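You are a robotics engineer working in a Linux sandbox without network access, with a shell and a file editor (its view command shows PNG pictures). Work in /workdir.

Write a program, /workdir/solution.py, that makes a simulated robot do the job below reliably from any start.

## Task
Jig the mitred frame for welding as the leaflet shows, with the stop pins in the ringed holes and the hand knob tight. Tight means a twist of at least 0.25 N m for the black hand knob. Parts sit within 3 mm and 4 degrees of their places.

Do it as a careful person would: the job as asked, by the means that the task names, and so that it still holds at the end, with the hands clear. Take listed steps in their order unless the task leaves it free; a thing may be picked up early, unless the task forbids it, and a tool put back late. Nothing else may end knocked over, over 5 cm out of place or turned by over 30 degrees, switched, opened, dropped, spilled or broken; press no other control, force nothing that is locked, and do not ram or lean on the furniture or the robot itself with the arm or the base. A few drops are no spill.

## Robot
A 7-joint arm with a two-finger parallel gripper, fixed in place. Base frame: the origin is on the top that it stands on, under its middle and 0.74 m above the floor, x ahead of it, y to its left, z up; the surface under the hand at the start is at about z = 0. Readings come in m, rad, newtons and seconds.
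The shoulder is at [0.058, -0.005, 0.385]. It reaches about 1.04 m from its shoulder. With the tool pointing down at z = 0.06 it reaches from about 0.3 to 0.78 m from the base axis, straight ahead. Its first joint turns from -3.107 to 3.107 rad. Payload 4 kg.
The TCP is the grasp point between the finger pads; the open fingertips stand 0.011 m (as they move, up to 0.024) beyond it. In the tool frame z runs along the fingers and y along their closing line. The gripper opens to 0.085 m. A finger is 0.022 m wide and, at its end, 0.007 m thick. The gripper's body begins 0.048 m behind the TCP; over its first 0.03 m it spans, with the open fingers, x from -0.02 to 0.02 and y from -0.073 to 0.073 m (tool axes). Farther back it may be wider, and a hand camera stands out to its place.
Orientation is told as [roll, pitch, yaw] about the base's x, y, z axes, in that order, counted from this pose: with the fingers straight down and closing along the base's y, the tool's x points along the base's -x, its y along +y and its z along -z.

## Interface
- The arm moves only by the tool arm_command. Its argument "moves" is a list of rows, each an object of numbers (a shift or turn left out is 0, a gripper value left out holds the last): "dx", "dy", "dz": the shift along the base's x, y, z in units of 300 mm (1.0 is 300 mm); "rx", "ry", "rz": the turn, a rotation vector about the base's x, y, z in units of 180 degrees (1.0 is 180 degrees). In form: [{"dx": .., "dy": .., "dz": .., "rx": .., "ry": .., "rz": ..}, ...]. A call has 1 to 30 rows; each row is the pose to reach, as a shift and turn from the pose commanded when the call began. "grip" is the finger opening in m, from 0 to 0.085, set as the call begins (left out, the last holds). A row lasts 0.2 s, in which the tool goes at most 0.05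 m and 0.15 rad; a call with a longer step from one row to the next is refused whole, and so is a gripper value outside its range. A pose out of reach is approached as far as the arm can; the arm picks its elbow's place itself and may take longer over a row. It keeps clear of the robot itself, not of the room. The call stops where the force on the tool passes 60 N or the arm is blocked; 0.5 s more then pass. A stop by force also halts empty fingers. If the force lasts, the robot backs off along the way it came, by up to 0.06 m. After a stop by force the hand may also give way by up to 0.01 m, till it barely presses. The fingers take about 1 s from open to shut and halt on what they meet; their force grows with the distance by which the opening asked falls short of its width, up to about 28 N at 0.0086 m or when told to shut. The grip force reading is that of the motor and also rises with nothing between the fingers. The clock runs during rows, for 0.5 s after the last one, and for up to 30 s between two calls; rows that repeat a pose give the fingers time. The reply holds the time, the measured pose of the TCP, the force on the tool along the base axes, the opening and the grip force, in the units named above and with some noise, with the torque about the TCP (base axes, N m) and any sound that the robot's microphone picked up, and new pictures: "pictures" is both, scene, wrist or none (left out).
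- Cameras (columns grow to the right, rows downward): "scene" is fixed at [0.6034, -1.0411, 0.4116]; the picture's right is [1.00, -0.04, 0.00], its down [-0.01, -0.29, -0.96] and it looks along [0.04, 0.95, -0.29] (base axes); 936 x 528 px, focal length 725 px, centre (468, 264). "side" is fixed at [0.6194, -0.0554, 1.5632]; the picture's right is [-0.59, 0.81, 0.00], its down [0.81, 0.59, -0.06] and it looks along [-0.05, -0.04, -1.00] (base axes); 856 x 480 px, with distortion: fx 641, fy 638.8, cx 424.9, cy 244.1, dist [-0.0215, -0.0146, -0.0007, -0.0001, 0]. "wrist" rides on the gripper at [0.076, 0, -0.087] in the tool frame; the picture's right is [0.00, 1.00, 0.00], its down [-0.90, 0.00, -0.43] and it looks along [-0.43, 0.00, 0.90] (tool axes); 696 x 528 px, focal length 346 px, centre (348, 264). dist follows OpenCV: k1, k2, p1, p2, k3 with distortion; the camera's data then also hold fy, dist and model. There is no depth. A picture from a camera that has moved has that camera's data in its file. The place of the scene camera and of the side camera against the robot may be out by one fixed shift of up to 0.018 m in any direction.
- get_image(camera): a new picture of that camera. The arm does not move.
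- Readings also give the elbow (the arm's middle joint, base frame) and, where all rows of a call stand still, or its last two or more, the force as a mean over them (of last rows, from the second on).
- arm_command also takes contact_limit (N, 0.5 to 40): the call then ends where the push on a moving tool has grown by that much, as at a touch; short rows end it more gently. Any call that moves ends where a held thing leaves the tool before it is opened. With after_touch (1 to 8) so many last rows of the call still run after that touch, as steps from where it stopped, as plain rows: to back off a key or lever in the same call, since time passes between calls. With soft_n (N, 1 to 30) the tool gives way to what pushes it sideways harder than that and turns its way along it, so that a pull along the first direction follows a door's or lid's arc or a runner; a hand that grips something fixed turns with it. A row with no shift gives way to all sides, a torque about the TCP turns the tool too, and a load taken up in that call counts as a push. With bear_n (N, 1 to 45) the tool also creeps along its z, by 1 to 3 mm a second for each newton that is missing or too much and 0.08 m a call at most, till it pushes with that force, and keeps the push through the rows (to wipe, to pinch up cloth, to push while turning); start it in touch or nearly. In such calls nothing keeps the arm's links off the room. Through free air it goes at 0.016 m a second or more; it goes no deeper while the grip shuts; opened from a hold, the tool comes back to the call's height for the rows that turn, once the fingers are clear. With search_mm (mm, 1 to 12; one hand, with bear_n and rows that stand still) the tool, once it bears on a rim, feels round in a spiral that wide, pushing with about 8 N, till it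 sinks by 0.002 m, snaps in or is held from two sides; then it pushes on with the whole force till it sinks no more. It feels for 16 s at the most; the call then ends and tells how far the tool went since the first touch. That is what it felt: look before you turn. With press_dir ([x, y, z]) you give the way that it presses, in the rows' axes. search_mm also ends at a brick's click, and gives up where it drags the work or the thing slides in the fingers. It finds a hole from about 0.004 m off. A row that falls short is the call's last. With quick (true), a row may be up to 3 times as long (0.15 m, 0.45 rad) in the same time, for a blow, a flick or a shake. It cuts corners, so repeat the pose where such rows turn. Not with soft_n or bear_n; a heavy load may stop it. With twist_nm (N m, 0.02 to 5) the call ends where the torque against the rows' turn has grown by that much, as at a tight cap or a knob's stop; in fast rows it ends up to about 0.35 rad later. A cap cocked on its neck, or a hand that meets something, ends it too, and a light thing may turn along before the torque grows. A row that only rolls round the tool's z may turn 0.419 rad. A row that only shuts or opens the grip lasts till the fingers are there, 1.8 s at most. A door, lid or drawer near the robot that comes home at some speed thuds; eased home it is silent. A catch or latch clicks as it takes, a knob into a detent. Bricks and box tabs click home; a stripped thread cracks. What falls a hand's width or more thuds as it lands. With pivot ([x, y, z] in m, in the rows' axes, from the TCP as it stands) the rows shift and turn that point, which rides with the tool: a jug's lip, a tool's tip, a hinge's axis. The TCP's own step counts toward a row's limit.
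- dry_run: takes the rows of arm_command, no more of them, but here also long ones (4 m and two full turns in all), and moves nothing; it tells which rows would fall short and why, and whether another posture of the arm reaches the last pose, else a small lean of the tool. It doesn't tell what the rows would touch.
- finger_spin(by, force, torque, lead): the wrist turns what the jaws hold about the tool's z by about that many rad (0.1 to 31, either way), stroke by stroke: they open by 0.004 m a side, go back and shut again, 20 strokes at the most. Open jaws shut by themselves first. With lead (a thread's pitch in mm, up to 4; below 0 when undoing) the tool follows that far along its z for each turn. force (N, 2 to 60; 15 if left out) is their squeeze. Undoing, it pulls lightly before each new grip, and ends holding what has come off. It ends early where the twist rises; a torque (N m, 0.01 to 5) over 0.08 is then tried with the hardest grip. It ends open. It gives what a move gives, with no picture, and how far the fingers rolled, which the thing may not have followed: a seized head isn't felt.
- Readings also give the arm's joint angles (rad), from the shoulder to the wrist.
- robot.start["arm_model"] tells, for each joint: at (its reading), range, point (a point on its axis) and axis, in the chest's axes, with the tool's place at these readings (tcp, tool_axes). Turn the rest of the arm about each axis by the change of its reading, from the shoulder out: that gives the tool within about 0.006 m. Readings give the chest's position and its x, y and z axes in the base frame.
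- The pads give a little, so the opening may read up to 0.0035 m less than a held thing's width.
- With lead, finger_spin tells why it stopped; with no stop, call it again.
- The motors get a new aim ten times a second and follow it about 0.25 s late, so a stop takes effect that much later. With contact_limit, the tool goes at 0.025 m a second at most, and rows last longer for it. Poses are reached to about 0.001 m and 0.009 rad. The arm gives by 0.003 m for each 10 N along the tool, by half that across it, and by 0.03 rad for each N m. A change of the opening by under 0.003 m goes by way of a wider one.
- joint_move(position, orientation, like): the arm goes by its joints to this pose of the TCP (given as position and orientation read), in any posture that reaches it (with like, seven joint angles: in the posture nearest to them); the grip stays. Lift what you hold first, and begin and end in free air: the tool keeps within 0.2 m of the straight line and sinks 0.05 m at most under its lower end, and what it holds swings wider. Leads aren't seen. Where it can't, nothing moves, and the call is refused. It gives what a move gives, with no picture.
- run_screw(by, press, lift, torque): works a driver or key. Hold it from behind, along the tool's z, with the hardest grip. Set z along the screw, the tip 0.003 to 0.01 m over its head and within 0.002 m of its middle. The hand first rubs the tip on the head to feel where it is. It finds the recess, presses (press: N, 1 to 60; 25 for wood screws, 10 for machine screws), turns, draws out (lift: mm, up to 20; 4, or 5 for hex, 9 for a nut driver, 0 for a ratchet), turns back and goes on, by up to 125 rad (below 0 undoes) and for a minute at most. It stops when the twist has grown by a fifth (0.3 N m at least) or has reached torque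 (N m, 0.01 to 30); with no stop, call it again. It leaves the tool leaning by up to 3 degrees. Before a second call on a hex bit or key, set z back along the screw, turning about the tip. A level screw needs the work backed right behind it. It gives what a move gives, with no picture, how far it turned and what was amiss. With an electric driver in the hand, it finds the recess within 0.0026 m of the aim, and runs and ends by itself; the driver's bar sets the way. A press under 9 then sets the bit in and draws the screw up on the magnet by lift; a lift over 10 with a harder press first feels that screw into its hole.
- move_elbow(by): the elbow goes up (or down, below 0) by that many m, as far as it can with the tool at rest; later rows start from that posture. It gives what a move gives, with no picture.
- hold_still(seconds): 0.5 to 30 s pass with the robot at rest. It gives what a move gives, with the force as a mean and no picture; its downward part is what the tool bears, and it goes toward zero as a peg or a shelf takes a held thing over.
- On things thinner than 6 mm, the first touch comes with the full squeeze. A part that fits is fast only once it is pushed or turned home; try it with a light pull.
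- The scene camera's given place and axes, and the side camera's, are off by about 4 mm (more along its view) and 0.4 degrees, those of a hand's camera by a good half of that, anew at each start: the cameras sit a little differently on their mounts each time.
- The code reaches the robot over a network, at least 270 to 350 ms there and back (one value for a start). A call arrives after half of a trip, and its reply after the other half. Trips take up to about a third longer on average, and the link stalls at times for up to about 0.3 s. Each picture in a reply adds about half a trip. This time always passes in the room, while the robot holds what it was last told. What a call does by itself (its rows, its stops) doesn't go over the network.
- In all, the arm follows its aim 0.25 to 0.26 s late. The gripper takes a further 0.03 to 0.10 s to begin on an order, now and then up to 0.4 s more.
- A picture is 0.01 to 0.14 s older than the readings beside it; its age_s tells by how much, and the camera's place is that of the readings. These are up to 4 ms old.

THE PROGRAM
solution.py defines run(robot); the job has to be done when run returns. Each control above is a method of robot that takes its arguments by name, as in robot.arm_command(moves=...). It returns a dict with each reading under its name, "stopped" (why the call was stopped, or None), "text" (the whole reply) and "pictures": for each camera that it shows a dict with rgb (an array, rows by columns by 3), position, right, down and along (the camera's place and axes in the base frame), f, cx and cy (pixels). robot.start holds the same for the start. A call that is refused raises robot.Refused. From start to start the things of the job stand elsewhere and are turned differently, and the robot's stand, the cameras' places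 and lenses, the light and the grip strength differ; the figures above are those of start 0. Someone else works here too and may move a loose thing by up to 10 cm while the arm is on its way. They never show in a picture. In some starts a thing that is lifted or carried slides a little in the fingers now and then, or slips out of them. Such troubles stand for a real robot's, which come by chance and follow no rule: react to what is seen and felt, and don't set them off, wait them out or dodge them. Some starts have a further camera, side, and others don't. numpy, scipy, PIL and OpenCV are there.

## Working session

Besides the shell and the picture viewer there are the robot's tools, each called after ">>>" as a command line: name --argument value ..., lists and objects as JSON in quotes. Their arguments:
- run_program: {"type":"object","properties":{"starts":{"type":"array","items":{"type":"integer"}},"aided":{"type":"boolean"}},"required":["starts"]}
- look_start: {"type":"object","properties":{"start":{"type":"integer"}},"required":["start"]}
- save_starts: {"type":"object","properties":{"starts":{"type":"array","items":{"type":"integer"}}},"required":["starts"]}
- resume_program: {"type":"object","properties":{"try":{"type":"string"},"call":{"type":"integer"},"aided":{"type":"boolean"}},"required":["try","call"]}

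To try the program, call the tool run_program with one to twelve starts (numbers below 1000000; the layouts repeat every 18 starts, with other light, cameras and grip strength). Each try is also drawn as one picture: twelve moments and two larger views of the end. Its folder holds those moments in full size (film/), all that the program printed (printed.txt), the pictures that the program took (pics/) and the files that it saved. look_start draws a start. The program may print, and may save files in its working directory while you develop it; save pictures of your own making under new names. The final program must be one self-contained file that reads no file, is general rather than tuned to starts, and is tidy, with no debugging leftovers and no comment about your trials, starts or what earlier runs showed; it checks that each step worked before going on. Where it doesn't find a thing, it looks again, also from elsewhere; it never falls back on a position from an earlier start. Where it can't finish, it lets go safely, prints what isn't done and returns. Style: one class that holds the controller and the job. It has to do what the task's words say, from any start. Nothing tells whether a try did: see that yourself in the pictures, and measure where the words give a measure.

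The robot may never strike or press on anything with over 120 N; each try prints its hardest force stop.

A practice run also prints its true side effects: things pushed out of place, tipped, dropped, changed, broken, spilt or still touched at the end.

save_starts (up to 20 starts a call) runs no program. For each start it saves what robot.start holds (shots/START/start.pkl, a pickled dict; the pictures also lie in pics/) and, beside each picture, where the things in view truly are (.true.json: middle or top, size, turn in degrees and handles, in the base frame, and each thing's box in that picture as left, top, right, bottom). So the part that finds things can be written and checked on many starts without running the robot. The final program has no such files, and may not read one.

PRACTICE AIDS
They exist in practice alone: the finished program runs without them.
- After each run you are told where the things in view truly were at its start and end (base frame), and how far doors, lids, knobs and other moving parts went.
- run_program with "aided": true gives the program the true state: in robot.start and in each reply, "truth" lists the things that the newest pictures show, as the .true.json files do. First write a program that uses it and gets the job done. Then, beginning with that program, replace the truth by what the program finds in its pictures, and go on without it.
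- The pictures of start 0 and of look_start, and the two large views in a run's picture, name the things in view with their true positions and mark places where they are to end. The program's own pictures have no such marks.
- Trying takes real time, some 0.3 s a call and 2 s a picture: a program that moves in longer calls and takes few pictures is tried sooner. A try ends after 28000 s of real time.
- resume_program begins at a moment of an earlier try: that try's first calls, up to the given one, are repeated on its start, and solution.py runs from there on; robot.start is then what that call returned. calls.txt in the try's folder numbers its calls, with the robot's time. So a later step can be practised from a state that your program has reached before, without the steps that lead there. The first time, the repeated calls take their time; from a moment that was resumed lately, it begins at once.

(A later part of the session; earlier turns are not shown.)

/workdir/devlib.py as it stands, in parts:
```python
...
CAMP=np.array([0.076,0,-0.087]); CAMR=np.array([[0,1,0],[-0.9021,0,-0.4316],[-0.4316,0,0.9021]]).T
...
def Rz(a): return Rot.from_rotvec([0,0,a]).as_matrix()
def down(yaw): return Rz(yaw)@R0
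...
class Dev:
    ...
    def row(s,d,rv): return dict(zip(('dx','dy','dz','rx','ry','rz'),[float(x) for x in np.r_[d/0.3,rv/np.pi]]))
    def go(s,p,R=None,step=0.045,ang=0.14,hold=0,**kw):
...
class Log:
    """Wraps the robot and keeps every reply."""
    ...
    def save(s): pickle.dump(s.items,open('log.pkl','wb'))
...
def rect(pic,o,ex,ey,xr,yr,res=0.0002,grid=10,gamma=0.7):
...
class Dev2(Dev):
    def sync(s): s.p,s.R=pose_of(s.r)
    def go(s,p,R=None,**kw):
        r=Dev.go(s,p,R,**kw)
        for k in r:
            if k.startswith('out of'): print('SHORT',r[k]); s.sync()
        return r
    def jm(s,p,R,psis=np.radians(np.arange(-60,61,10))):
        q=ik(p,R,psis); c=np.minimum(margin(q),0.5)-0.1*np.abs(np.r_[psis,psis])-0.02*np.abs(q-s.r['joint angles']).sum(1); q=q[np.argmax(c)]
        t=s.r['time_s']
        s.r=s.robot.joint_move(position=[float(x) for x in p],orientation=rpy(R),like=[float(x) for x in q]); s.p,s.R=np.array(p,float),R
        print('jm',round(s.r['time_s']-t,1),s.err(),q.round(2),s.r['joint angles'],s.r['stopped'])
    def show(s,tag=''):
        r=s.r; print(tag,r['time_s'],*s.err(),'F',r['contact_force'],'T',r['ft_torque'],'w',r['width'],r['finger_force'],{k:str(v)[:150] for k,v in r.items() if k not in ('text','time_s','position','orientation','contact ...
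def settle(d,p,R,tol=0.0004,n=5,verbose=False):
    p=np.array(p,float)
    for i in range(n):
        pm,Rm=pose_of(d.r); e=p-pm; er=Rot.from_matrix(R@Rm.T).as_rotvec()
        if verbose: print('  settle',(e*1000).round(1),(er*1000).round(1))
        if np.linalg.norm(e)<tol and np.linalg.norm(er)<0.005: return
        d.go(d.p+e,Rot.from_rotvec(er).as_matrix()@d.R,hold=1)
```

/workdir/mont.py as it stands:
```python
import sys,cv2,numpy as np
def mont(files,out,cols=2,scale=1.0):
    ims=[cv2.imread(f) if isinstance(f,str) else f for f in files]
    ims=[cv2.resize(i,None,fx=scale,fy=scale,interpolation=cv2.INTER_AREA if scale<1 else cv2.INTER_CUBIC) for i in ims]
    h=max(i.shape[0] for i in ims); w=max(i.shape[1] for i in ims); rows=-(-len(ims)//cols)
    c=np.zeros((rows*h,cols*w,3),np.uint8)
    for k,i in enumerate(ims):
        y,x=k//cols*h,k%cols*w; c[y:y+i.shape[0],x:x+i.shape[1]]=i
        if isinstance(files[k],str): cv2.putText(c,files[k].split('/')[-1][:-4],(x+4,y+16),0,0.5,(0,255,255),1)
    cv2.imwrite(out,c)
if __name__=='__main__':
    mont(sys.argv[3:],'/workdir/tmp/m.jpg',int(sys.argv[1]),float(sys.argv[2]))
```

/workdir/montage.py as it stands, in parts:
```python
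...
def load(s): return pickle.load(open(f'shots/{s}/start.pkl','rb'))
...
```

View /workdir/tmp/m.jpg

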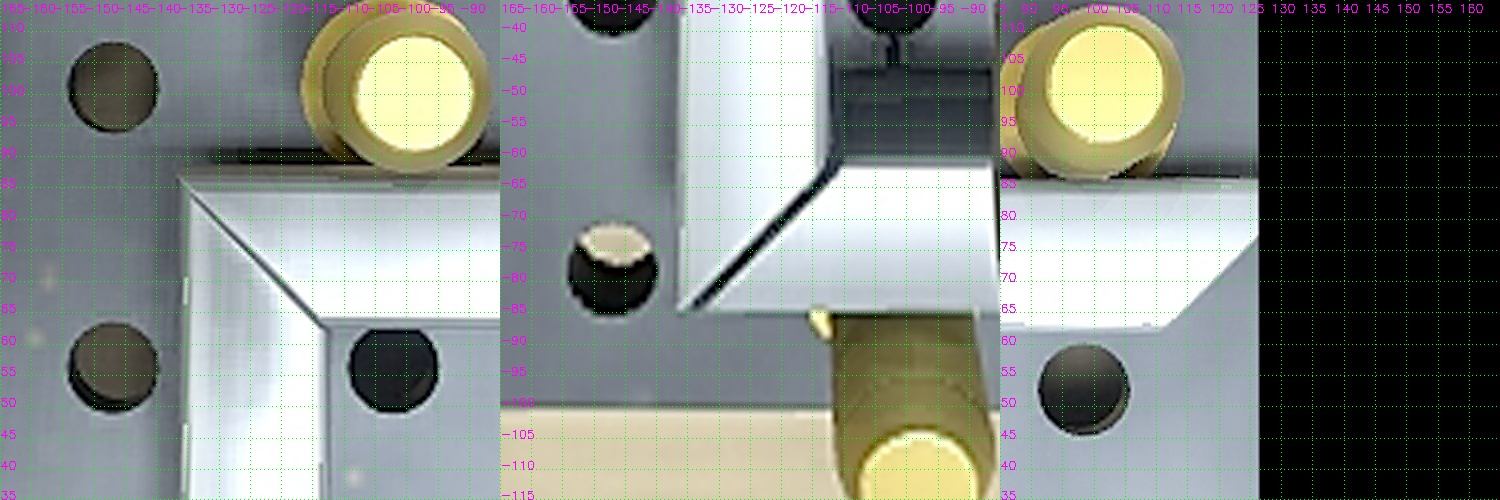

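```bash
cd /workdir; cat > solution.py <<'E'
import sys,os; sys.path.insert(0,'/workdir')
from devlib import *
np.set_printoptions(suppress=True,linewidth=200)
def run(robot):
    robot=Log(robot); d=Dev2(robot)
    o=np.array([0.4563-0.0006,0.0032+0.0003,0.042]); ya=-0.7833; A=Rz(ya)
    def truth(name,near):
        t=[t for t in d.r['truth'] if name in t['name']]
        if not t: return None
        t=min(t,key=lambda t:np.linalg.norm(np.array(t['centre'][:2])-near[:2])); return t['centre'],t['yaw'],t['tilt'],(A.T@(t['centre']-o)).round(4)
    try:
        R=down(np.radians(135)); p=np.array([0.155,0.198,0.033])
        d.go(d.p+[0,0,0.1])
        d.jm(p+[0,0,0.2],R); d.go(d.p,grip=0.045,pictures='wrist'); print(robot.dry_run(moves=[d.row(np.array([0,0,-0.2]),np.zeros(3))])['text'])
        d.go(p+[0,0,0.03]); settle(d,p+[0,0,0.03],R,n=2)
        d.go(d.p-[0,0,0.03],contact_limit=8); d.show('at'); d.go(d.p,grip=0); d.show('shut')
        d.go(d.p+[0,0,0.03],hold=2,pictures='wrist');d.show('lift'); d.go(d.p+[0.05,0.0,0.15],hold=3,pictures='wrist'); d.show('lift'); print(truth('bridge',d.p))
        R=down(ya+1.5*np.pi); h=o+[0,0,0.025+0.021]
        d.jm(h+[0,0,0.11],R); d.go(h+[0,0,0.032]); settle(d,h+[0,0,0.032],R,n=3); d.go(d.p,hold=2,pictures='wrist'); d.show('over'); print(truth('bridge',d.p))
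        d.go(d.p-[0,0,0.04],contact_limit=6); d.show('touch'); print(d.p-h)
        d.go(d.p,grip=0.045); d.go(d.p+[0,0,0.13],pictures='wrist'); print('end',truth('bridge',d.p))
        p=np.array([0.388,-0.143,0.035]); R=down(ya-np.pi/2)
        d.jm(p+[0,0,0.15],R); d.go(d.p,grip=0.06,pictures='wrist'); d.go(p+[0,0,0.03]); settle(d,p+[0,0,0.03],R,n=2)
        d.go(d.p-[0,0,0.03],contact_limit=8); d.show('at'); d.go(d.p,grip=0); d.show('shut')
        d.go(d.p+[0,0,0.15],hold=3,pictures='wrist'); d.show('lift'); print(truth('knob',d.p))
        R=down(np.pi); h=o+[0,0,0.048+0.035]
        d.jm(h+[0,0,0.06],R); d.go(h+[0,0,0.012]); settle(d,h+[0,0,0.012],R,n=3); d.go(d.p,hold=2,pictures='both'); d.show('over'); print(truth('knob',d.p))
        d.go(d.p-[0,0,0.02],contact_limit=4); d.show('touch'); print(d.p-h)
        d.go(d.p,hold=3,bear_n=6,search_mm=3,pictures='both'); d.show('search'); d.sync(); print(d.p-h,truth('knob',d.p))
        for i in range(3):
            d.r=robot.finger_spin(by=25,force=20,torque=0.5,lead=1.25); d.sync(); d.show('spin'); print(d.p-h,d.r['text'].split('\n')[-3:]); d.go(d.p,pictures='wrist'); print(truth('knob',d.p))
    finally: robot.save()
E
```

```text
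(no output)
```

>>> resume_program --try "runs/007_start1" --call 164 --aided true

```text
start 1: the program ran to its end; ended at 592 s after 42 calls; force stops 1, the hardest at 60 N; side effects: none; picture: runs/008_start1/film.png
truly, at the start (base frame, m): stop pin middle [0.483, 0.255, 0.03], turned 179.0 degrees; stop pin middle [0.391, 0.374, 0.03], turned 59.0 degrees; stop pin middle [0.126, 0.312, 0.03], turned 117.0 degrees; stop pin middle [0.555, 0.101, 0.03], turned 160.0 degrees; stop pin middle [0.295, -0.109, 0.03], turned -41.0 degrees; stop pin middle [0.389, 0.21, 0.03], turned -105.0 degrees; long mitred tube middle [0.694, -0.278, 0.013], turned 47.0 degrees; long mitred tube middle [0.835, -0.266, 0.013], turned 56.0 degrees; short mitred tube middle [0.606, -0.16, 0.013], turned 55.0 degrees; short mitred tube middle [0.723, -0.155, 0.013], turned 56.0 degrees; red clamp bridge middle [0.155, 0.198, 0.017], turned -45.0 degrees; black hand knob middle [0.388, -0.143, 0.014], turned -51.0 degrees
truly, at the end (base frame, m): stop pin middle [0.457, -0.138, 0.052], turned 178.0 degrees; stop pin middle [0.456, 0.146, 0.052], turned -31.0 degrees; stop pin middle [0.349, 0.11, 0.052], turned 117.0 degrees; stop pin middle [0.597, 0.003, 0.052], turned -102.0 degrees; stop pin middle [0.315, 0.003, 0.052], turned -38.0 degrees; stop pin middle [0.389, 0.21, 0.03], turned -105.0 degrees; long mitred tube middle [0.507, 0.056, 0.055], turned -45.0 degrees; long mitred tube middle [0.405, -0.05, 0.055], turned 135.0 degrees; short mitred tube middle [0.545, -0.085, 0.068], turned -135.0 degrees; short mitred tube middle [0.367, 0.091, 0.055], turned 45.0 degrees; red clamp bridge middle [0.155, 0.198, 0.017], turned -45.0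 degrees; black hand knob middle [0.456, 0.004, 0.091], turned -97.0 degrees; fixture leaflet middle [0.732, 0.136, 0.133], turned -43.0 degrees
3.9 {'mean force': '[-0.09, 0.13, 0.4]', 'stops so far': '1, the hardest at 60 N'}
([0.39, -0.144, 0.163], -51.0, 0, array([ 0.0575, -0.1509,  0.121 ]))
jm 4.7 (array([ 0.2,  0.6, -0.2]), array([-4. ,  3. , -0.4])) [ 0.01  0.53 -0.    1.99  0.    0.63 -0.01] [0.023, 0.527, 0.019, 1.984, -0.012, 0.634, 0.003] None
over 400.1 [ 0.2 -0.  -0.2] [ 3.  -2.  -1.8] F [-0.1, -0.4, 0.3] T [-0.01, 0.0, 0.02] w 0.0403 23.8 {'mean force': '[0.0, 0.07, -0.49]', 'stops so far': '1, the hardest at 60 N'}
([0.455, 0.004, 0.115], -97.0, 1, array([-0.0008, -0.0001,  0.073 ]))
touch 402.2 [0. 0. 0.] [0. 0. 0.] F [-0.2, -0.5, 0.4] T [-0.08, -0.03, -0.01] w 0.0403 22.9 {'stops so far': '1, the hardest at 60 N', 'stopped in row 1': "the force on the tool changed by as much as was asked; the commanded pose now lies on the row's line, as far along as the tool got"}
[ 0.0006  0.0001 -0.0042]
search 409.2 [0. 0. 0.] [0. 0. 0.] F [-0.1, -0.8, 0.7] T [0.06, 0.0, 0.02] w 0.0403 23.9 {'mean force': '[0.36, -0.99, 5.45]', 'the tool went since the first touch': '[0.0, 0.0, 0.0]', 'stops so far': '1, the hardest at 60 N', 'stopped in row 4': 'it sank and bears again, or is held from two sides; the commanded pose is now the measured one'}
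[ 0.0007  0.0002 -0.0042] ([0.456, 0.004, 0.1], -97.0, 0, array([-0.0001,  0.0006,  0.058 ]))
spin 474.2 [0. 0. 0.] [0. 0. 0.] F [0.5, -0.1, 0.0] T [0.01, 0.0, 0.0] w 0.0599 0.1 {'mean force': '[-0.08, -0.03, -0.16]', 'stops so far': '1, the hardest at 60 N', 'fingers rolled': '16.406', 'strokes': '6'}
[ 0.0002  0.0007 -0.0066] ['stops so far: 1, the hardest at 60 N', 'fingers rolled: 16.406', 'strokes: 6']
([0.456, 0.004, 0.096], 42.0, 0, array([-0.0001,  0.0006,  0.054 ]))
spin 535.5 [0. 0. 0.] [0. 0. 0.] F [-0.1, 0.3, -0.3] T [0.0, 0.0, 0.02] w 0.0605 0.1 {'mean force': '[-0.03, -0.19, -0.02]', 'stops so far': '1, the hardest at 60 N', 'fingers rolled': '12.566', 'strokes': '5'}
[ 0.0008  0.0002 -0.0085] ['stops so far: 1, the hardest at 60 N', 'fingers rolled: 12.566', 'strokes: 5']
([0.456, 0.004, 0.093], 42.0, 0, array([-0.0001,  0.0006,  0.051 ]))
spin 590.9 [0. 0. 0.] [0. 0. 0.] F [-0.4, -0.1, 0.1] T [0.0, -0.01, 0.01] w 0.0597 0.1 {'mean force': '[-0.12, 0.13, 0.0]', 'stops so far': '1, the hardest at 60 N', 'fingers rolled': '8.849', 'strokes': '5'}
[ 0.0008  0.0006 -0.01  ] ['fingers rolled: 8.849', 'strokes: 5', 'stopped: the twist at the wrist rose to the torque asked for']
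([0.456, 0.004, 0.091], -97.0, 0, array([-0.0001,  0.0006,  0.049 ]))
```

```bash
cd /workdir; cat runs/008_start1/printed.txt | sed "s/'stops so far': '1, the hardest at 60 N'//" | cut -c1-420 | head -22; python3 - <<'E'
import pickle,cv2
from mont import mont
L=pickle.load(open('runs/008_start1/log.pkl','rb'))
ims=[r['pictures']['wrist']['rgb'][...,::-1].copy() for n,k,r in L[1:] if 'wrist' in r['pictures']]
print(len(ims))
mont([ims[i] for i in (1,3,4,6,8,-1)],'tmp/m.jpg',3,0.8)
E
```

```text
jm 7.8 (array([0. , 0.1, 0. ]), array([-2.8,  0. , -0.2])) [ 1.12  0.11  0.    2.45 -0.    0.59 -1.91] [1.061, 0.108, -0.063, 2.44, 0.014, 0.595, -1.92] None
would fall short: row 1 (row 1: joint 4 at its end (1 is at the shoulder); short by 0.134 m and 0.0 rad; no clear posture reaches the last pose from here; it does with the tool turned by [-0.367, 0.367, 0.0] rad about the base axes)
SHORT row 2 (row 2: joint 4, 7 at its end (1 is at the shoulder); short by 0.009 m and 0.0 rad)
SHORT row 1 (row 1: joint 4, 7 at its end (1 is at the shoulder); short by 0.021 m and 0.017 rad)
SHORT row 1 (row 1: joint 4, 7 at its end (1 is at the shoulder); short by 0.032 m and 0.017 rad)
SHORT row 1 (row 1: joint 4, 7 at its end (1 is at the shoulder); short by 0.02 m and 0.0 rad)
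at 350.0 [0. 0. 0.] [0. 0. 0.] F [-0.3, -0.7, 0.6] T [0.03, 0.01, -0.04] w 0.0457 0.1 {'out of reach, approached as far as the arm can': 'row 1 (row 1: joint 4, 7 at its end (1 is at the shoulder); short by 0.02 m and 0.0 rad)', }
shut 351.6 [0.4 0.1 0.3] [-1.4  7.1 -1. ] F [0.1, 0.1, -0.4] T [0.01, 0.01, 0.05] w 0.0 17.8 {'mean force': '[-0.22, -0.02, -0.2]', }
lift 353.1 [ 0.7 -0.6 -0.5] [-1.4  7.1  1. ] F [0.4, 0.1, 1.0] T [0.0, 0.0, -0.03] w 0.0 17.9 {'mean force': '[-0.47, 0.18, 0.61]', }
lift 355.5 [-1.9  2.1 -3.8] [-1.4  7.1 -1. ] F [-1.0, -0.5, 0.5] T [0.02, -0.02, -0.01] w 0.0 17.9 {'mean force': '[-0.05, -0.31, 0.92]', }
([0.155, 0.198, 0.017], -45.0, 0, array([-0.3503, -0.0744, -0.025 ]))
jm 8.5 (array([-0.5, -0.1,  0. ]), array([ 4.2, -1.4, -1.9])) [-0.24  0.52 -0.34  1.98  0.26  0.69  0.52] [-0.241, 0.527, -0.335, 1.969, 0.257, 0.684, 0.532] None
over 370.3 [-0.3 -0.1  0.1] [-1.4  1.4  0.4] F [-0.4, 0.2, 0.1] T [0.01, 0.02, 0.0] w 0.0 18.0 {'mean force': '[-0.05, 0.02, 0.04]', }
([0.155, 0.198, 0.017], -45.0, 0, array([-0.3503, -0.0744, -0.025 ]))
touch 371.9 [0. 0. 0.] [0. 0. 0.] F [0.3, -0.2, 1.0] T [0.02, -0.02, 0.0] w 0.0 17.8 {, 'stopped in row 1': "the force on the tool changed by as much as was asked; the commanded pose now lies on the row's line, as far along as the tool got"}
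[ 0.0004 -0.0003  0.0259]
end ([0.155, 0.198, 0.017], -45.0, 0, array([-0.3503, -0.0744, -0.025 ]))
jm 2.9 (array([ 0. , -0.6, -0.1]), array([ 0. , -2.8,  1.1])) [-0.41  0.47 -0.    2.11 -0.    0.56  1.2 ] [-0.426, 0.469, -0.01, 2.11, 0.005, 0.56, 1.201] None
at 385.1 [-0.1 -0.1  0.1] [ 0.  -5.7  1.3] F [-0.2, -0.2, 0.1] T [-0.01, -0.01, -0.02] w 0.0596 0.1 {}
shut 387.0 [-0.6 -0.2  0.6] [-1.4  1.4  1.3] F [-0.2, 0.1, -0.9] T [0.02, -0.01, 0.01] w 0.0403 23.6 {'mean force': '[0.14, 0.2, 0.3]', }
lift 389.2 [ 1.4 -0.3 -0.4] [-1.4  1.4  1.3] F [-0.1, 0.1, 0.0] T [0.01, 0.0, -0.02] w 0.0403 23.9 {'mean force': '[-0.09, 0.13, 0.4]', }
([0.39, -0.144, 0.163], -51.0, 0, array([ 0.0575, -0.1509,  0.121 ]))
12
```

View /workdir/tmp/m.jpg

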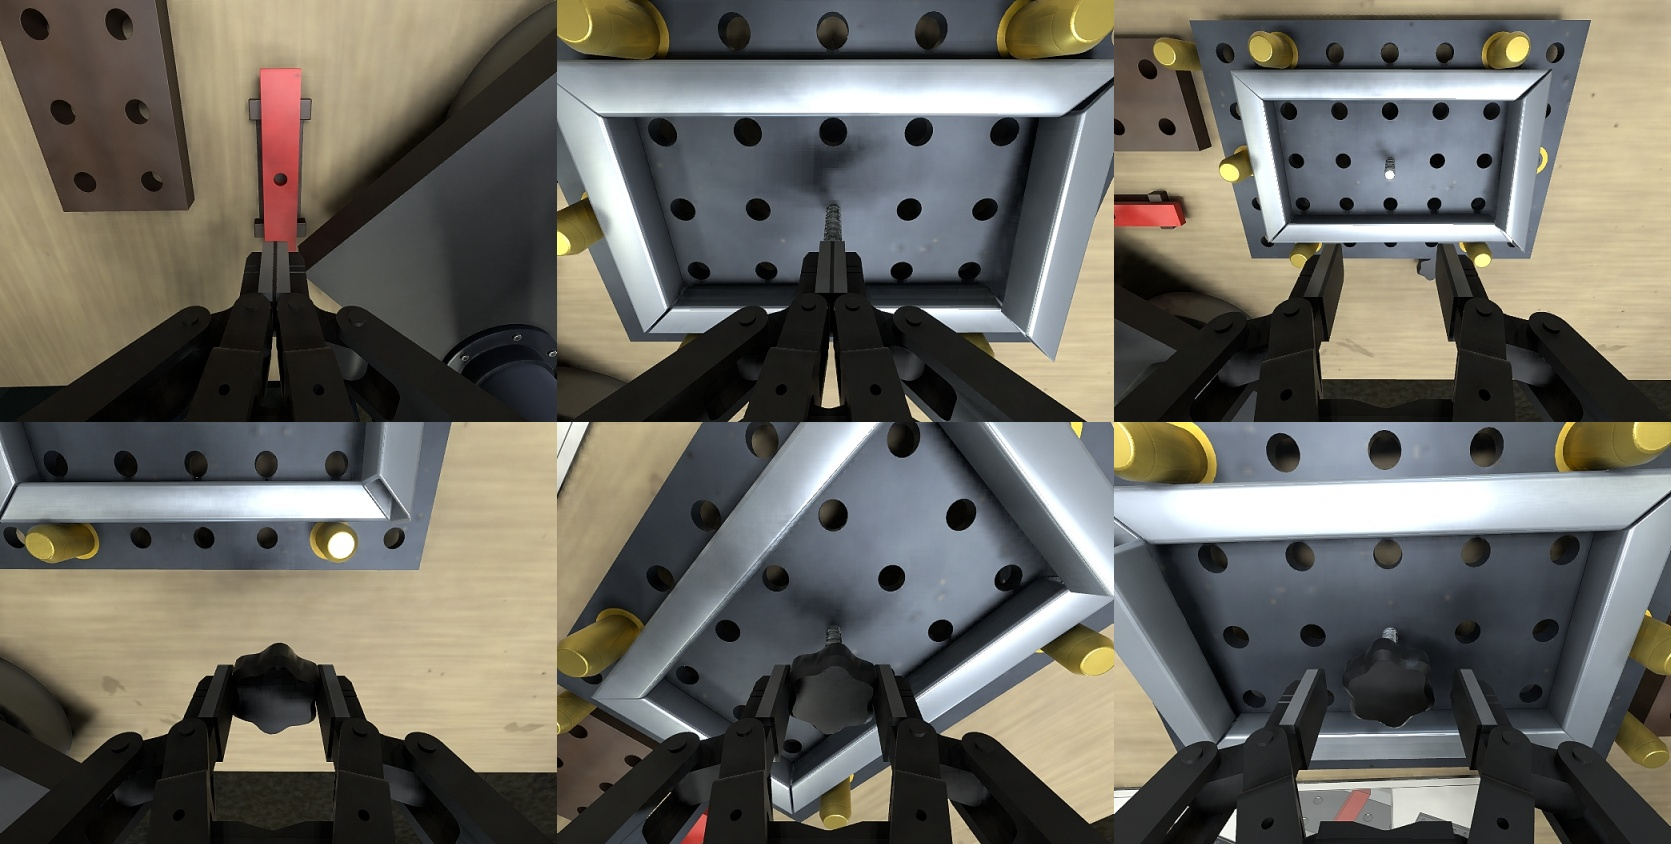

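```bash
cd /workdir; cat > solution.py <<'E'
import sys,os; sys.path.insert(0,'/workdir')
from devlib import *
np.set_printoptions(suppress=True,linewidth=200)
def run(robot):
    robot=Log(robot); d=Dev2(robot); t0=time.time()
    def view(az,r,tilt,z=0.46):
        R=Rz(np.radians(az))@Rot.from_rotvec([0,-np.radians(tilt),0]).as_matrix()@down(np.pi)
        c=np.array([0.06,0,z])+Rz(np.radians(az))@[r,0,0]; p=c-R@CAMP
        d.jm(p,R,np.array([0.])); d.go(d.p,pictures='wrist')
    try:
        d.go([d.p[0],d.p[1],0.37])
        a=np.degrees(np.arctan2(d.p[1],d.p[0]-0.06))
        d.jm([0.06+0.4*np.cos(np.radians(a)),0.4*np.sin(np.radians(a)),0.38],down(np.radians(a)+np.pi),np.array([0.]))
        for az in (0,30,60,90):
            if az>a-30 : d.jm([0.06+0.4*np.cos(np.radians(az)),0.4*np.sin(np.radians(az)),0.38],down(np.radians(az)+np.pi),np.array([0.]))
        for az in (90,60,30,0,-30,-60,-90): view(az,0.52,35)
        for az in (-80,-40,0,40,80): view(az,0.29,20)
    finally: robot.save(); print('real',time.time()-t0)
E
```

```text
(no output)
```

>>> run_program --starts '[0,4,5,7]'

```text
start 0: the program crashed; ended at 16 s after 6 calls; force stops 0; side effects: none; picture: runs/009_start0/film.png
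truly, at the start (base frame, m): stop pin middle [0.236, 0.169, 0.012], turned 139.0 degrees; stop pin middle [0.392, 0.352, 0.03], turned -159.0 degrees; stop pin middle [0.177, 0.33, 0.03], turned -170.0 degrees; stop pin middle [0.388, 0.209, 0.03], turned 148.0 degrees; stop pin middle [0.333, 0.316, 0.03], turned -22.0 degrees; stop pin middle [0.295, 0.138, 0.03], turned -113.0 degrees; long mitred tube middle [0.695, -0.294, 0.013], turned 50.0 degrees; long mitred tube middle [0.874, -0.342, 0.013], turned 67.0 degrees; short mitred tube middle [0.433, -0.244, 0.013], turned 11.0 degrees; short mitred tube middle [0.788, -0.042, 0.013], turned -123.0 degrees; red clamp bridge middle [0.152, 0.195, 0.017], turned -50.0 degrees; black hand knob middle [0.248, 0.07, 0.014], turned -15.0 degrees; fixture leaflet middle [0.627, 0.174, 0.133], turned -43.0 degrees
truly, at the end (base frame, m): stop pin middle [0.236, 0.169, 0.012], turned 139.0 degrees; stop pin middle [0.392, 0.352, 0.03], turned -159.0 degrees; stop pin middle [0.177, 0.33, 0.03], turned -170.0 degrees; stop pin middle [0.388, 0.209, 0.03], turned 148.0 degrees; stop pin middle [0.333, 0.316, 0.03], turned -22.0 degrees; stop pin middle [0.295, 0.138, 0.03], turned -113.0 degrees; long mitred tube middle [0.695, -0.294, 0.013], turned 50.0 degrees; long mitred tube middle [0.874, -0.342, 0.013], turned 67.0 degrees; short mitred tube middle [0.433, -0.244, 0.013], turned 11.0 degrees; short mitred tube middle [0.788, -0.042, 0.013], turned -123.0 degrees; red clamp bridge middle [0.152, 0.195, 0.017], turned -50.0 degrees; black hand knob middle [0.248, 0.07, 0.014], turned -15.0 degrees; marker pen middle [0.375, 0.573, 0.009], turned -60.0 degrees
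jm 8.2 (array([ 0.3, -0.6,  0.1]), array([-0.3,  2. ,  4.6])) [ 0.13  0.25 -0.    1.66  0.    1.23  0.  ] [0.094, 0.251, -0.044, 1.653, 0.012, 1.239, -0.003] None
jm 1.4 (array([-0.1,  0. , -0.3]), array([ 3. ,  4. , -1.6])) [ 0.    0.25 -0.    1.66 -0.    1.23 -0.  ] [0.007, 0.25, 0.016, 1.656, -0.007, 1.239, 0.009] None
jm 2.3 (array([-0.6,  0.1, -0.2]), array([-3.5, -2. ,  4. ])) [ 0.52  0.25  0.    1.66 -0.    1.23 -0.  ] [0.51, 0.248, -0.019, 1.66, 0.009, 1.234, -0.003] None
jm 2.4 (array([-0.4,  0.2,  0.5]), array([ 0.7, -2.7, -0.6])) [ 1.05  0.25 -0.    1.66  0.    1.23 -0.  ] [1.051, 0.246, 0.005, 1.658, 0.0, 1.236, 0.002] None
real 12.425842046737671
Traceback (most recent call last):
  File "solution.py", line 15, in run
    if az>a-30 : d.jm([0.06+0.4*np.cos(np.radians(az)),0.4*np.sin(np.radians(az)),0.38],down(np.radians(az)+np.pi),np.array([0.]))
                 ~~~~^^^^^^^^^^^^^^^^^^^^^^^^^^^^^^^^^^^^^^^^^^^^^^^^^^^^^^^^^^^^^^^^^^^^^^^^^^^^^^^^^^^^^^^^^^^^^^^^^^^^^^^^^^^^^
  File "/workdir/devlib.py", line 102, in jm
    s.r=s.robot.joint_move(position=[float(x) for x in p],orientation=rpy(R),like=[float(x) for x in q]); s.p,s.R=np.array(p,float),R
        ~~~~~~~~~~~~~~~~~~^^^^^^^^^^^^^^^^^^^^^^^^^^^^^^^^^^^^^^^^^^^^^^^^^^^^^^^^^^^^^^^^^^^^^^^^^^^^^^
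  File "/workdir/devlib.py", line 49, in g
    r=f(**kw); s.items.append((n,kw,r)); return r
Refused: it found no way there; nothing moved

start 4: the program crashed; ended at 17 s after 6 calls; force stops 0; side effects: none; picture: runs/009_start4/film.png
truly, at the start (base frame, m): stop pin middle [0.565, 0.502, 0.03], turned -23.0 degrees; stop pin middle [0.354, 0.729, 0.03], turned -151.0 degrees; stop pin middle [0.491, 0.234, 0.03], turned -106.0 degrees; stop pin middle [0.229, 0.469, 0.03], turned -19.0 degrees; stop pin middle [0.28, 0.486, 0.03], turned -144.0 degrees; stop pin middle [0.474, 0.442, 0.03], turned 111.0 degrees; long mitred tube middle [0.305, -0.08, 0.013], turned -3.0 degrees; long mitred tube middle [0.205, -0.21, 0.013], turned 157.0 degrees; short mitred tube middle [0.256, 0.072, 0.013], turned 164.0 degrees; short mitred tube middle [0.369, -0.013, 0.013], turned 1.0 degrees; red clamp bridge middle [0.25, 0.63, 0.017], turned -90.0 degrees; black hand knob middle [0.122, 0.365, 0.014], turned 144.0 degrees; fixture leaflet middle [0.642, 0.231, 0.133], turned -92.0 degrees
truly, at the end (base frame, m): stop pin middle [0.565, 0.502, 0.03], turned -23.0 degrees; stop pin middle [0.354, 0.729, 0.03], turned -151.0 degrees; stop pin middle [0.491, 0.234, 0.03], turned -106.0 degrees; stop pin middle [0.229, 0.469, 0.03], turned -19.0 degrees; stop pin middle [0.28, 0.486, 0.03], turned -144.0 degrees; stop pin middle [0.474, 0.442, 0.03], turned 111.0 degrees; long mitred tube middle [0.305, -0.08, 0.013], turned -3.0 degrees; long mitred tube middle [0.205, -0.21, 0.013], turned 157.0 degrees; short mitred tube middle [0.256, 0.072, 0.013], turned 164.0 degrees; short mitred tube middle [0.369, -0.013, 0.013], turned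 1.0 degrees; red clamp bridge middle [0.25, 0.63, 0.017], turned -90.0 degrees; black hand knob middle [0.122, 0.365, 0.014], turned 144.0 degrees
jm 8.1 (array([ 0.5, -0.2, -0.2]), array([-3.2,  3.1, -0.1])) [ 0.35  0.25 -0.    1.66 -0.    1.23 -0.  ] [0.34, 0.251, -0.005, 1.655, 0.003, 1.239, 0.0] None
jm 1.8 (array([ 0.1, -0.4, -0.5]), array([ 2. ,  4. , -1.6])) [ 0.    0.25 -0.    1.66 -0.    1.23 -0.  ] [0.009, 0.25, 0.019, 1.658, -0.007, 1.237, 0.01] None
jm 2.3 (array([-0.1,  0.6,  0.2]), array([-2. ,  3.5,  2. ])) [ 0.52  0.25  0.    1.66 -0.    1.23 -0.  ] [0.513, 0.25, -0.012, 1.655, 0.003, 1.241, 0.002] None
jm 2.6 (array([-0.6,  0.5,  0. ]), array([-3.7, -2.5,  0.4])) [ 1.05  0.25 -0.    1.66  0.    1.23 -0.  ] [1.059, 0.248, 0.014, 1.658, 0.0, 1.237, 0.002] None
real 12.927628517150879
Traceback (most recent call last):
  File "solution.py", line 15, in run
    if az>a-30 : d.jm([0.06+0.4*np.cos(np.radians(az)),0.4*np.sin(np.radians(az)),0.38],down(np.radians(az)+np.pi),np.array([0.]))
                 ~~~~^^^^^^^^^^^^^^^^^^^^^^^^^^^^^^^^^^^^^^^^^^^^^^^^^^^^^^^^^^^^^^^^^^^^^^^^^^^^^^^^^^^^^^^^^^^^^^^^^^^^^^^^^^^^^
  File "/workdir/devlib.py", line 102, in jm
    s.r=s.robot.joint_move(position=[float(x) for x in p],orientation=rpy(R),like=[float(x) for x in q]); s.p,s.R=np.array(p,float),R
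        ~~~~~~~~~~~~~~~~~~^^^^^^^^^^^^^^^^^^^^^^^^^^^^^^^^^^^^^^^^^^^^^^^^^^^^^^^^^^^^^^^^^^^^^^^^^^^^^^
  File "/workdir/devlib.py", line 49, in g
    r=f(**kw); s.items.append((n,kw,r)); return r
Refused: it found no way there; nothing moved

start 5: the program crashed; ended at 16 s after 6 calls; force stops 0; side effects: none; picture: runs/009_start5/film.png
truly, at the start (base frame, m): stop pin middle [0.25, 0.398, 0.03], turned 121.0 degrees; stop pin middle [0.124, 0.251, 0.03], turned 153.0 degrees; stop pin middle [0.284, 0.472, 0.03], turned 170.0 degrees; stop pin middle [0.152, 0.506, 0.03], turned 158.0 degrees; stop pin middle [0.175, 0.204, 0.013], turned 142.0 degrees; stop pin middle [0.32, 0.372, 0.03], turned -35.0 degrees; long mitred tube middle [0.644, -0.115, 0.013], turned 43.0 degrees; long mitred tube middle [0.692, -0.272, 0.013], turned 68.0 degrees; short mitred tube middle [0.506, -0.03, 0.013], turned 45.0 degrees; short mitred tube middle [0.485, -0.138, 0.013], turned 57.0 degrees; red clamp bridge middle [0.014, 0.269, 0.017], turned -45.0 degrees; black hand knob middle [0.006, 0.374, 0.014], turned 87.0 degrees; fixture leaflet middle [0.594, 0.23, 0.133], turned -40.0 degrees
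truly, at the end (base frame, m): stop pin middle [0.25, 0.398, 0.03], turned 121.0 degrees; stop pin middle [0.124, 0.251, 0.03], turned 153.0 degrees; stop pin middle [0.284, 0.472, 0.03], turned 170.0 degrees; stop pin middle [0.152, 0.506, 0.03], turned 158.0 degrees; stop pin middle [0.175, 0.204, 0.013], turned 142.0 degrees; stop pin middle [0.32, 0.372, 0.03], turned -35.0 degrees; long mitred tube middle [0.644, -0.115, 0.013], turned 43.0 degrees; long mitred tube middle [0.692, -0.272, 0.013], turned 68.0 degrees; short mitred tube middle [0.506, -0.03, 0.013], turned 45.0 degrees; short mitred tube middle [0.485, -0.138, 0.013], turned 57.0 degrees; red clamp bridge middle [0.014, 0.269, 0.017], turned -45.0 degrees; black hand knob middle [0.006, 0.374, 0.014], turned 87.0 degrees
jm 8.1 (array([ 0.3, -0.2, -0.4]), array([-0.5,  5.4, -5.7])) [-0.29  0.25 -0.    1.66  0.    1.23 -0.  ] [-0.272, 0.251, 0.024, 1.655, -0.005, 1.241, 0.005] None
jm 1.8 (array([ 0.2,  0.5, -0.3]), array([-4. ,  2. , -1.6])) [ 0.    0.25 -0.    1.66 -0.    1.23 -0.  ] [-0.005, 0.25, -0.005, 1.655, 0.003, 1.239, -0.005] None
jm 2.4 (array([-0.4,  0.3, -0.4]), array([-5.8,  0.1,  0. ])) [ 0.52  0.25  0.    1.66 -0.    1.23 -0.  ] [0.508, 0.25, -0.023, 1.656, 0.01, 1.237, -0.009] None
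jm 2.4 (array([-0.9,  0.3,  0.1]), array([-4.2, -3.3, -3.6])) [ 1.05  0.25 -0.    1.66  0.    1.23 -0.  ] [1.058, 0.248, 0.009, 1.656, 0.003, 1.237, -0.007] None
real 13.204231262207031
Traceback (most recent call last):
  File "solution.py", line 15, in run
    if az>a-30 : d.jm([0.06+0.4*np.cos(np.radians(az)),0.4*np.sin(np.radians(az)),0.38],down(np.radians(az)+np.pi),np.array([0.]))
                 ~~~~^^^^^^^^^^^^^^^^^^^^^^^^^^^^^^^^^^^^^^^^^^^^^^^^^^^^^^^^^^^^^^^^^^^^^^^^^^^^^^^^^^^^^^^^^^^^^^^^^^^^^^^^^^^^^
  File "/workdir/devlib.py", line 102, in jm
    s.r=s.robot.joint_move(position=[float(x) for x in p],orientation=rpy(R),like=[float(x) for x in q]); s.p,s.R=np.array(p,float),R
        ~~~~~~~~~~~~~~~~~~^^^^^^^^^^^^^^^^^^^^^^^^^^^^^^^^^^^^^^^^^^^^^^^^^^^^^^^^^^^^^^^^^^^^^^^^^^^^^^
  File "/workdir/devlib.py", line 49, in g
    r=f(**kw); s.items.append((n,kw,r)); return r
Refused: it found no way there; nothing moved

start 7: the program crashed; ended at 17 s after 6 calls; force stops 0; side effects: none; picture: runs/009_start7/film.png
truly, at the start (base frame, m): stop pin middle [0.304, 0.169, 0.012], turned -4.0 degrees; stop pin middle [0.348, 0.122, 0.03], turned 54.0 degrees; stop pin middle [0.429, -0.126, 0.03], turned -88.0 degrees; stop pin middle [0.441, -0.009, 0.03], turned -165.0 degrees; stop pin middle [0.422, -0.216, 0.03], turned 138.0 degrees; stop pin middle [0.48, 0.066, 0.03], turned 130.0 degrees; long mitred tube middle [0.293, -0.63, 0.013], turned 1.0 degrees; long mitred tube middle [0.175, -0.726, 0.013], turned -17.0 degrees; short mitred tube middle [0.3, -0.473, 0.013], turned 14.0 degrees; short mitred tube middle [0.379, -0.583, 0.013], turned -179.0 degrees; red clamp bridge middle [0.2, 0.08, 0.017], turned -90.0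 degrees; black hand knob middle [0.172, -0.062, 0.014], turned -37.0 degrees; fixture leaflet middle [0.571, -0.307, 0.133], turned -86.0 degrees
truly, at the end (base frame, m): stop pin middle [0.304, 0.169, 0.012], turned -4.0 degrees; stop pin middle [0.348, 0.122, 0.03], turned 54.0 degrees; stop pin middle [0.429, -0.126, 0.03], turned -88.0 degrees; stop pin middle [0.441, -0.009, 0.03], turned -165.0 degrees; stop pin middle [0.422, -0.216, 0.03], turned 138.0 degrees; stop pin middle [0.48, 0.066, 0.03], turned 130.0 degrees; long mitred tube middle [0.293, -0.63, 0.013], turned 1.0 degrees; long mitred tube middle [0.175, -0.726, 0.013], turned -17.0 degrees; short mitred tube middle [0.3, -0.473, 0.013], turned 14.0 degrees; short mitred tube middle [0.379, -0.583, 0.013], turned -179.0 degrees; red clamp bridge middle [0.2, 0.08, 0.017], turned -90.0 degrees; black hand knob middle [0.172, -0.062, 0.014], turned -37.0 degrees
jm 6.9 (array([-0. ,  0.1, -0.1]), array([-3.2,  1.6,  0.2])) [-1.06  0.25 -0.    1.66  0.    1.23 -0.  ] [-1.087, 0.248, -0.037, 1.658, 0.014, 1.234, -0.01] None
jm 3.8 (array([0.4, 0.7, 0.1]), array([-2. , -2. ,  3.6])) [ 0.    0.25 -0.    1.66 -0.    1.23 -0.  ] [-0.024, 0.248, -0.028, 1.658, 0.009, 1.234, -0.003] None
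jm 2.3 (array([-0.2, -0.3, -0.1]), array([ 1. , -1.7, -0. ])) [ 0.52  0.25  0.    1.66 -0.    1.23 -0.  ] [0.511, 0.246, -0.009, 1.66, 0.002, 1.234, 0.002] None
jm 2.5 (array([-0.2,  0.3,  0.1]), array([-1.7,  1. , -1.6])) [ 1.05  0.25 -0.    1.66  0.    1.23 -0.  ] [1.049, 0.25, 0.007, 1.656, -0.002, 1.239, 0.002] None
real 13.543844938278198
Traceback (most recent call last):
  File "solution.py", line 15, in run
    if az>a-30 : d.jm([0.06+0.4*np.cos(np.radians(az)),0.4*np.sin(np.radians(az)),0.38],down(np.radians(az)+np.pi),np.array([0.]))
                 ~~~~^^^^^^^^^^^^^^^^^^^^^^^^^^^^^^^^^^^^^^^^^^^^^^^^^^^^^^^^^^^^^^^^^^^^^^^^^^^^^^^^^^^^^^^^^^^^^^^^^^^^^^^^^^^^^
  File "/workdir/devlib.py", line 102, in jm
    s.r=s.robot.joint_move(position=[float(x) for x in p],orientation=rpy(R),like=[float(x) for x in q]); s.p,s.R=np.array(p,float),R
        ~~~~~~~~~~~~~~~~~~^^^^^^^^^^^^^^^^^^^^^^^^^^^^^^^^^^^^^^^^^^^^^^^^^^^^^^^^^^^^^^^^^^^^^^^^^^^^^^
  File "/workdir/devlib.py", line 49, in g
    r=f(**kw); s.items.append((n,kw,r)); return r
Refused: it found no way there; nothing moved
```

```bash
cd /workdir; ls runs; grep real runs/*/printed.txt
```

```text
002_start1
003_start0
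004_start1
005_start1
006_start1
007_start1
008_start1
009_start0
009_start4
009_start5
009_start7
runs/009_start0/printed.txt:real 12.425842046737671
runs/009_start4/printed.txt:real 12.927628517150879
runs/009_start5/printed.txt:real 13.204231262207031
runs/009_start7/printed.txt:real 13.543844938278198
```

```bash
cd /workdir; for r in runs/009* runs/008* runs/007*; do echo $r $(stat -c '%y' $r/solution.py $r/log.pkl $r/film.png | cut -c12-21); done; python3 - <<'E'
import pickle
from devlib import *
from mont import mont
L=pickle.load(open('runs/008_start1/log.pkl','rb')); x=pickle.load(open('tmp/cal1.pkl','rb'))
def S(s,c='side'): return pickle.load(open(f'shots/{s}/start.pkl','rb'))['pictures'][c]
def dproj(p,X):
    X=np.asarray(X,float); C=np.c_[p['right'],p['down'],p['along']]; c=(X-p['position'])@C; c=c[...,:2]/c[...,2:]
    k=p.get('dist',[0]*5); r2=(c**2).sum(-1,keepdims=True); c=c*(1+k[0]*r2+k[1]*r2*r2)
    return c*[p['f'],p.get('fy',p['f'])]+[p['cx'],p['cy']]
import devlib; devlib.proj=dproj
ex,ey,ez=np.eye(3)
ims=[rect(S(s),[0,0,0.1],ex,ey,(-200,300),(-200,300),0.001,50,0.5) for s in (6,9,10)]
ims+=[rect(S(5,'scene'),[0.11,0,0],ey,ez,(-200,300),(-50,450),0.001,50,0.5),rect(S(4,'scene'),[0,0.17,0],ex,ez,(-250,250),(-50,450),0.001,50,0.5)]
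ims+=[rect(S(4),[-0.05,0.17,0.95],ex,ey,(-250,250),(-250,250),0.001,50,0.5)]
mont(ims,'tmp/m.jpg',3,1)
E
```

```text
runs/009_start0 19:57:15.3 19:57:29.0 00:00:00.0
runs/009_start4 19:57:17.0 19:57:30.9 00:00:00.0
runs/009_start5 19:57:18.0 19:57:32.1 00:00:00.0
runs/009_start7 19:57:17.1 19:57:31.6 00:00:00.0
runs/008_start1 19:40:24.8 19:47:51.6 00:00:00.0
runs/007_start1 19:32:13.1 19:37:24.9 00:00:00.0
```

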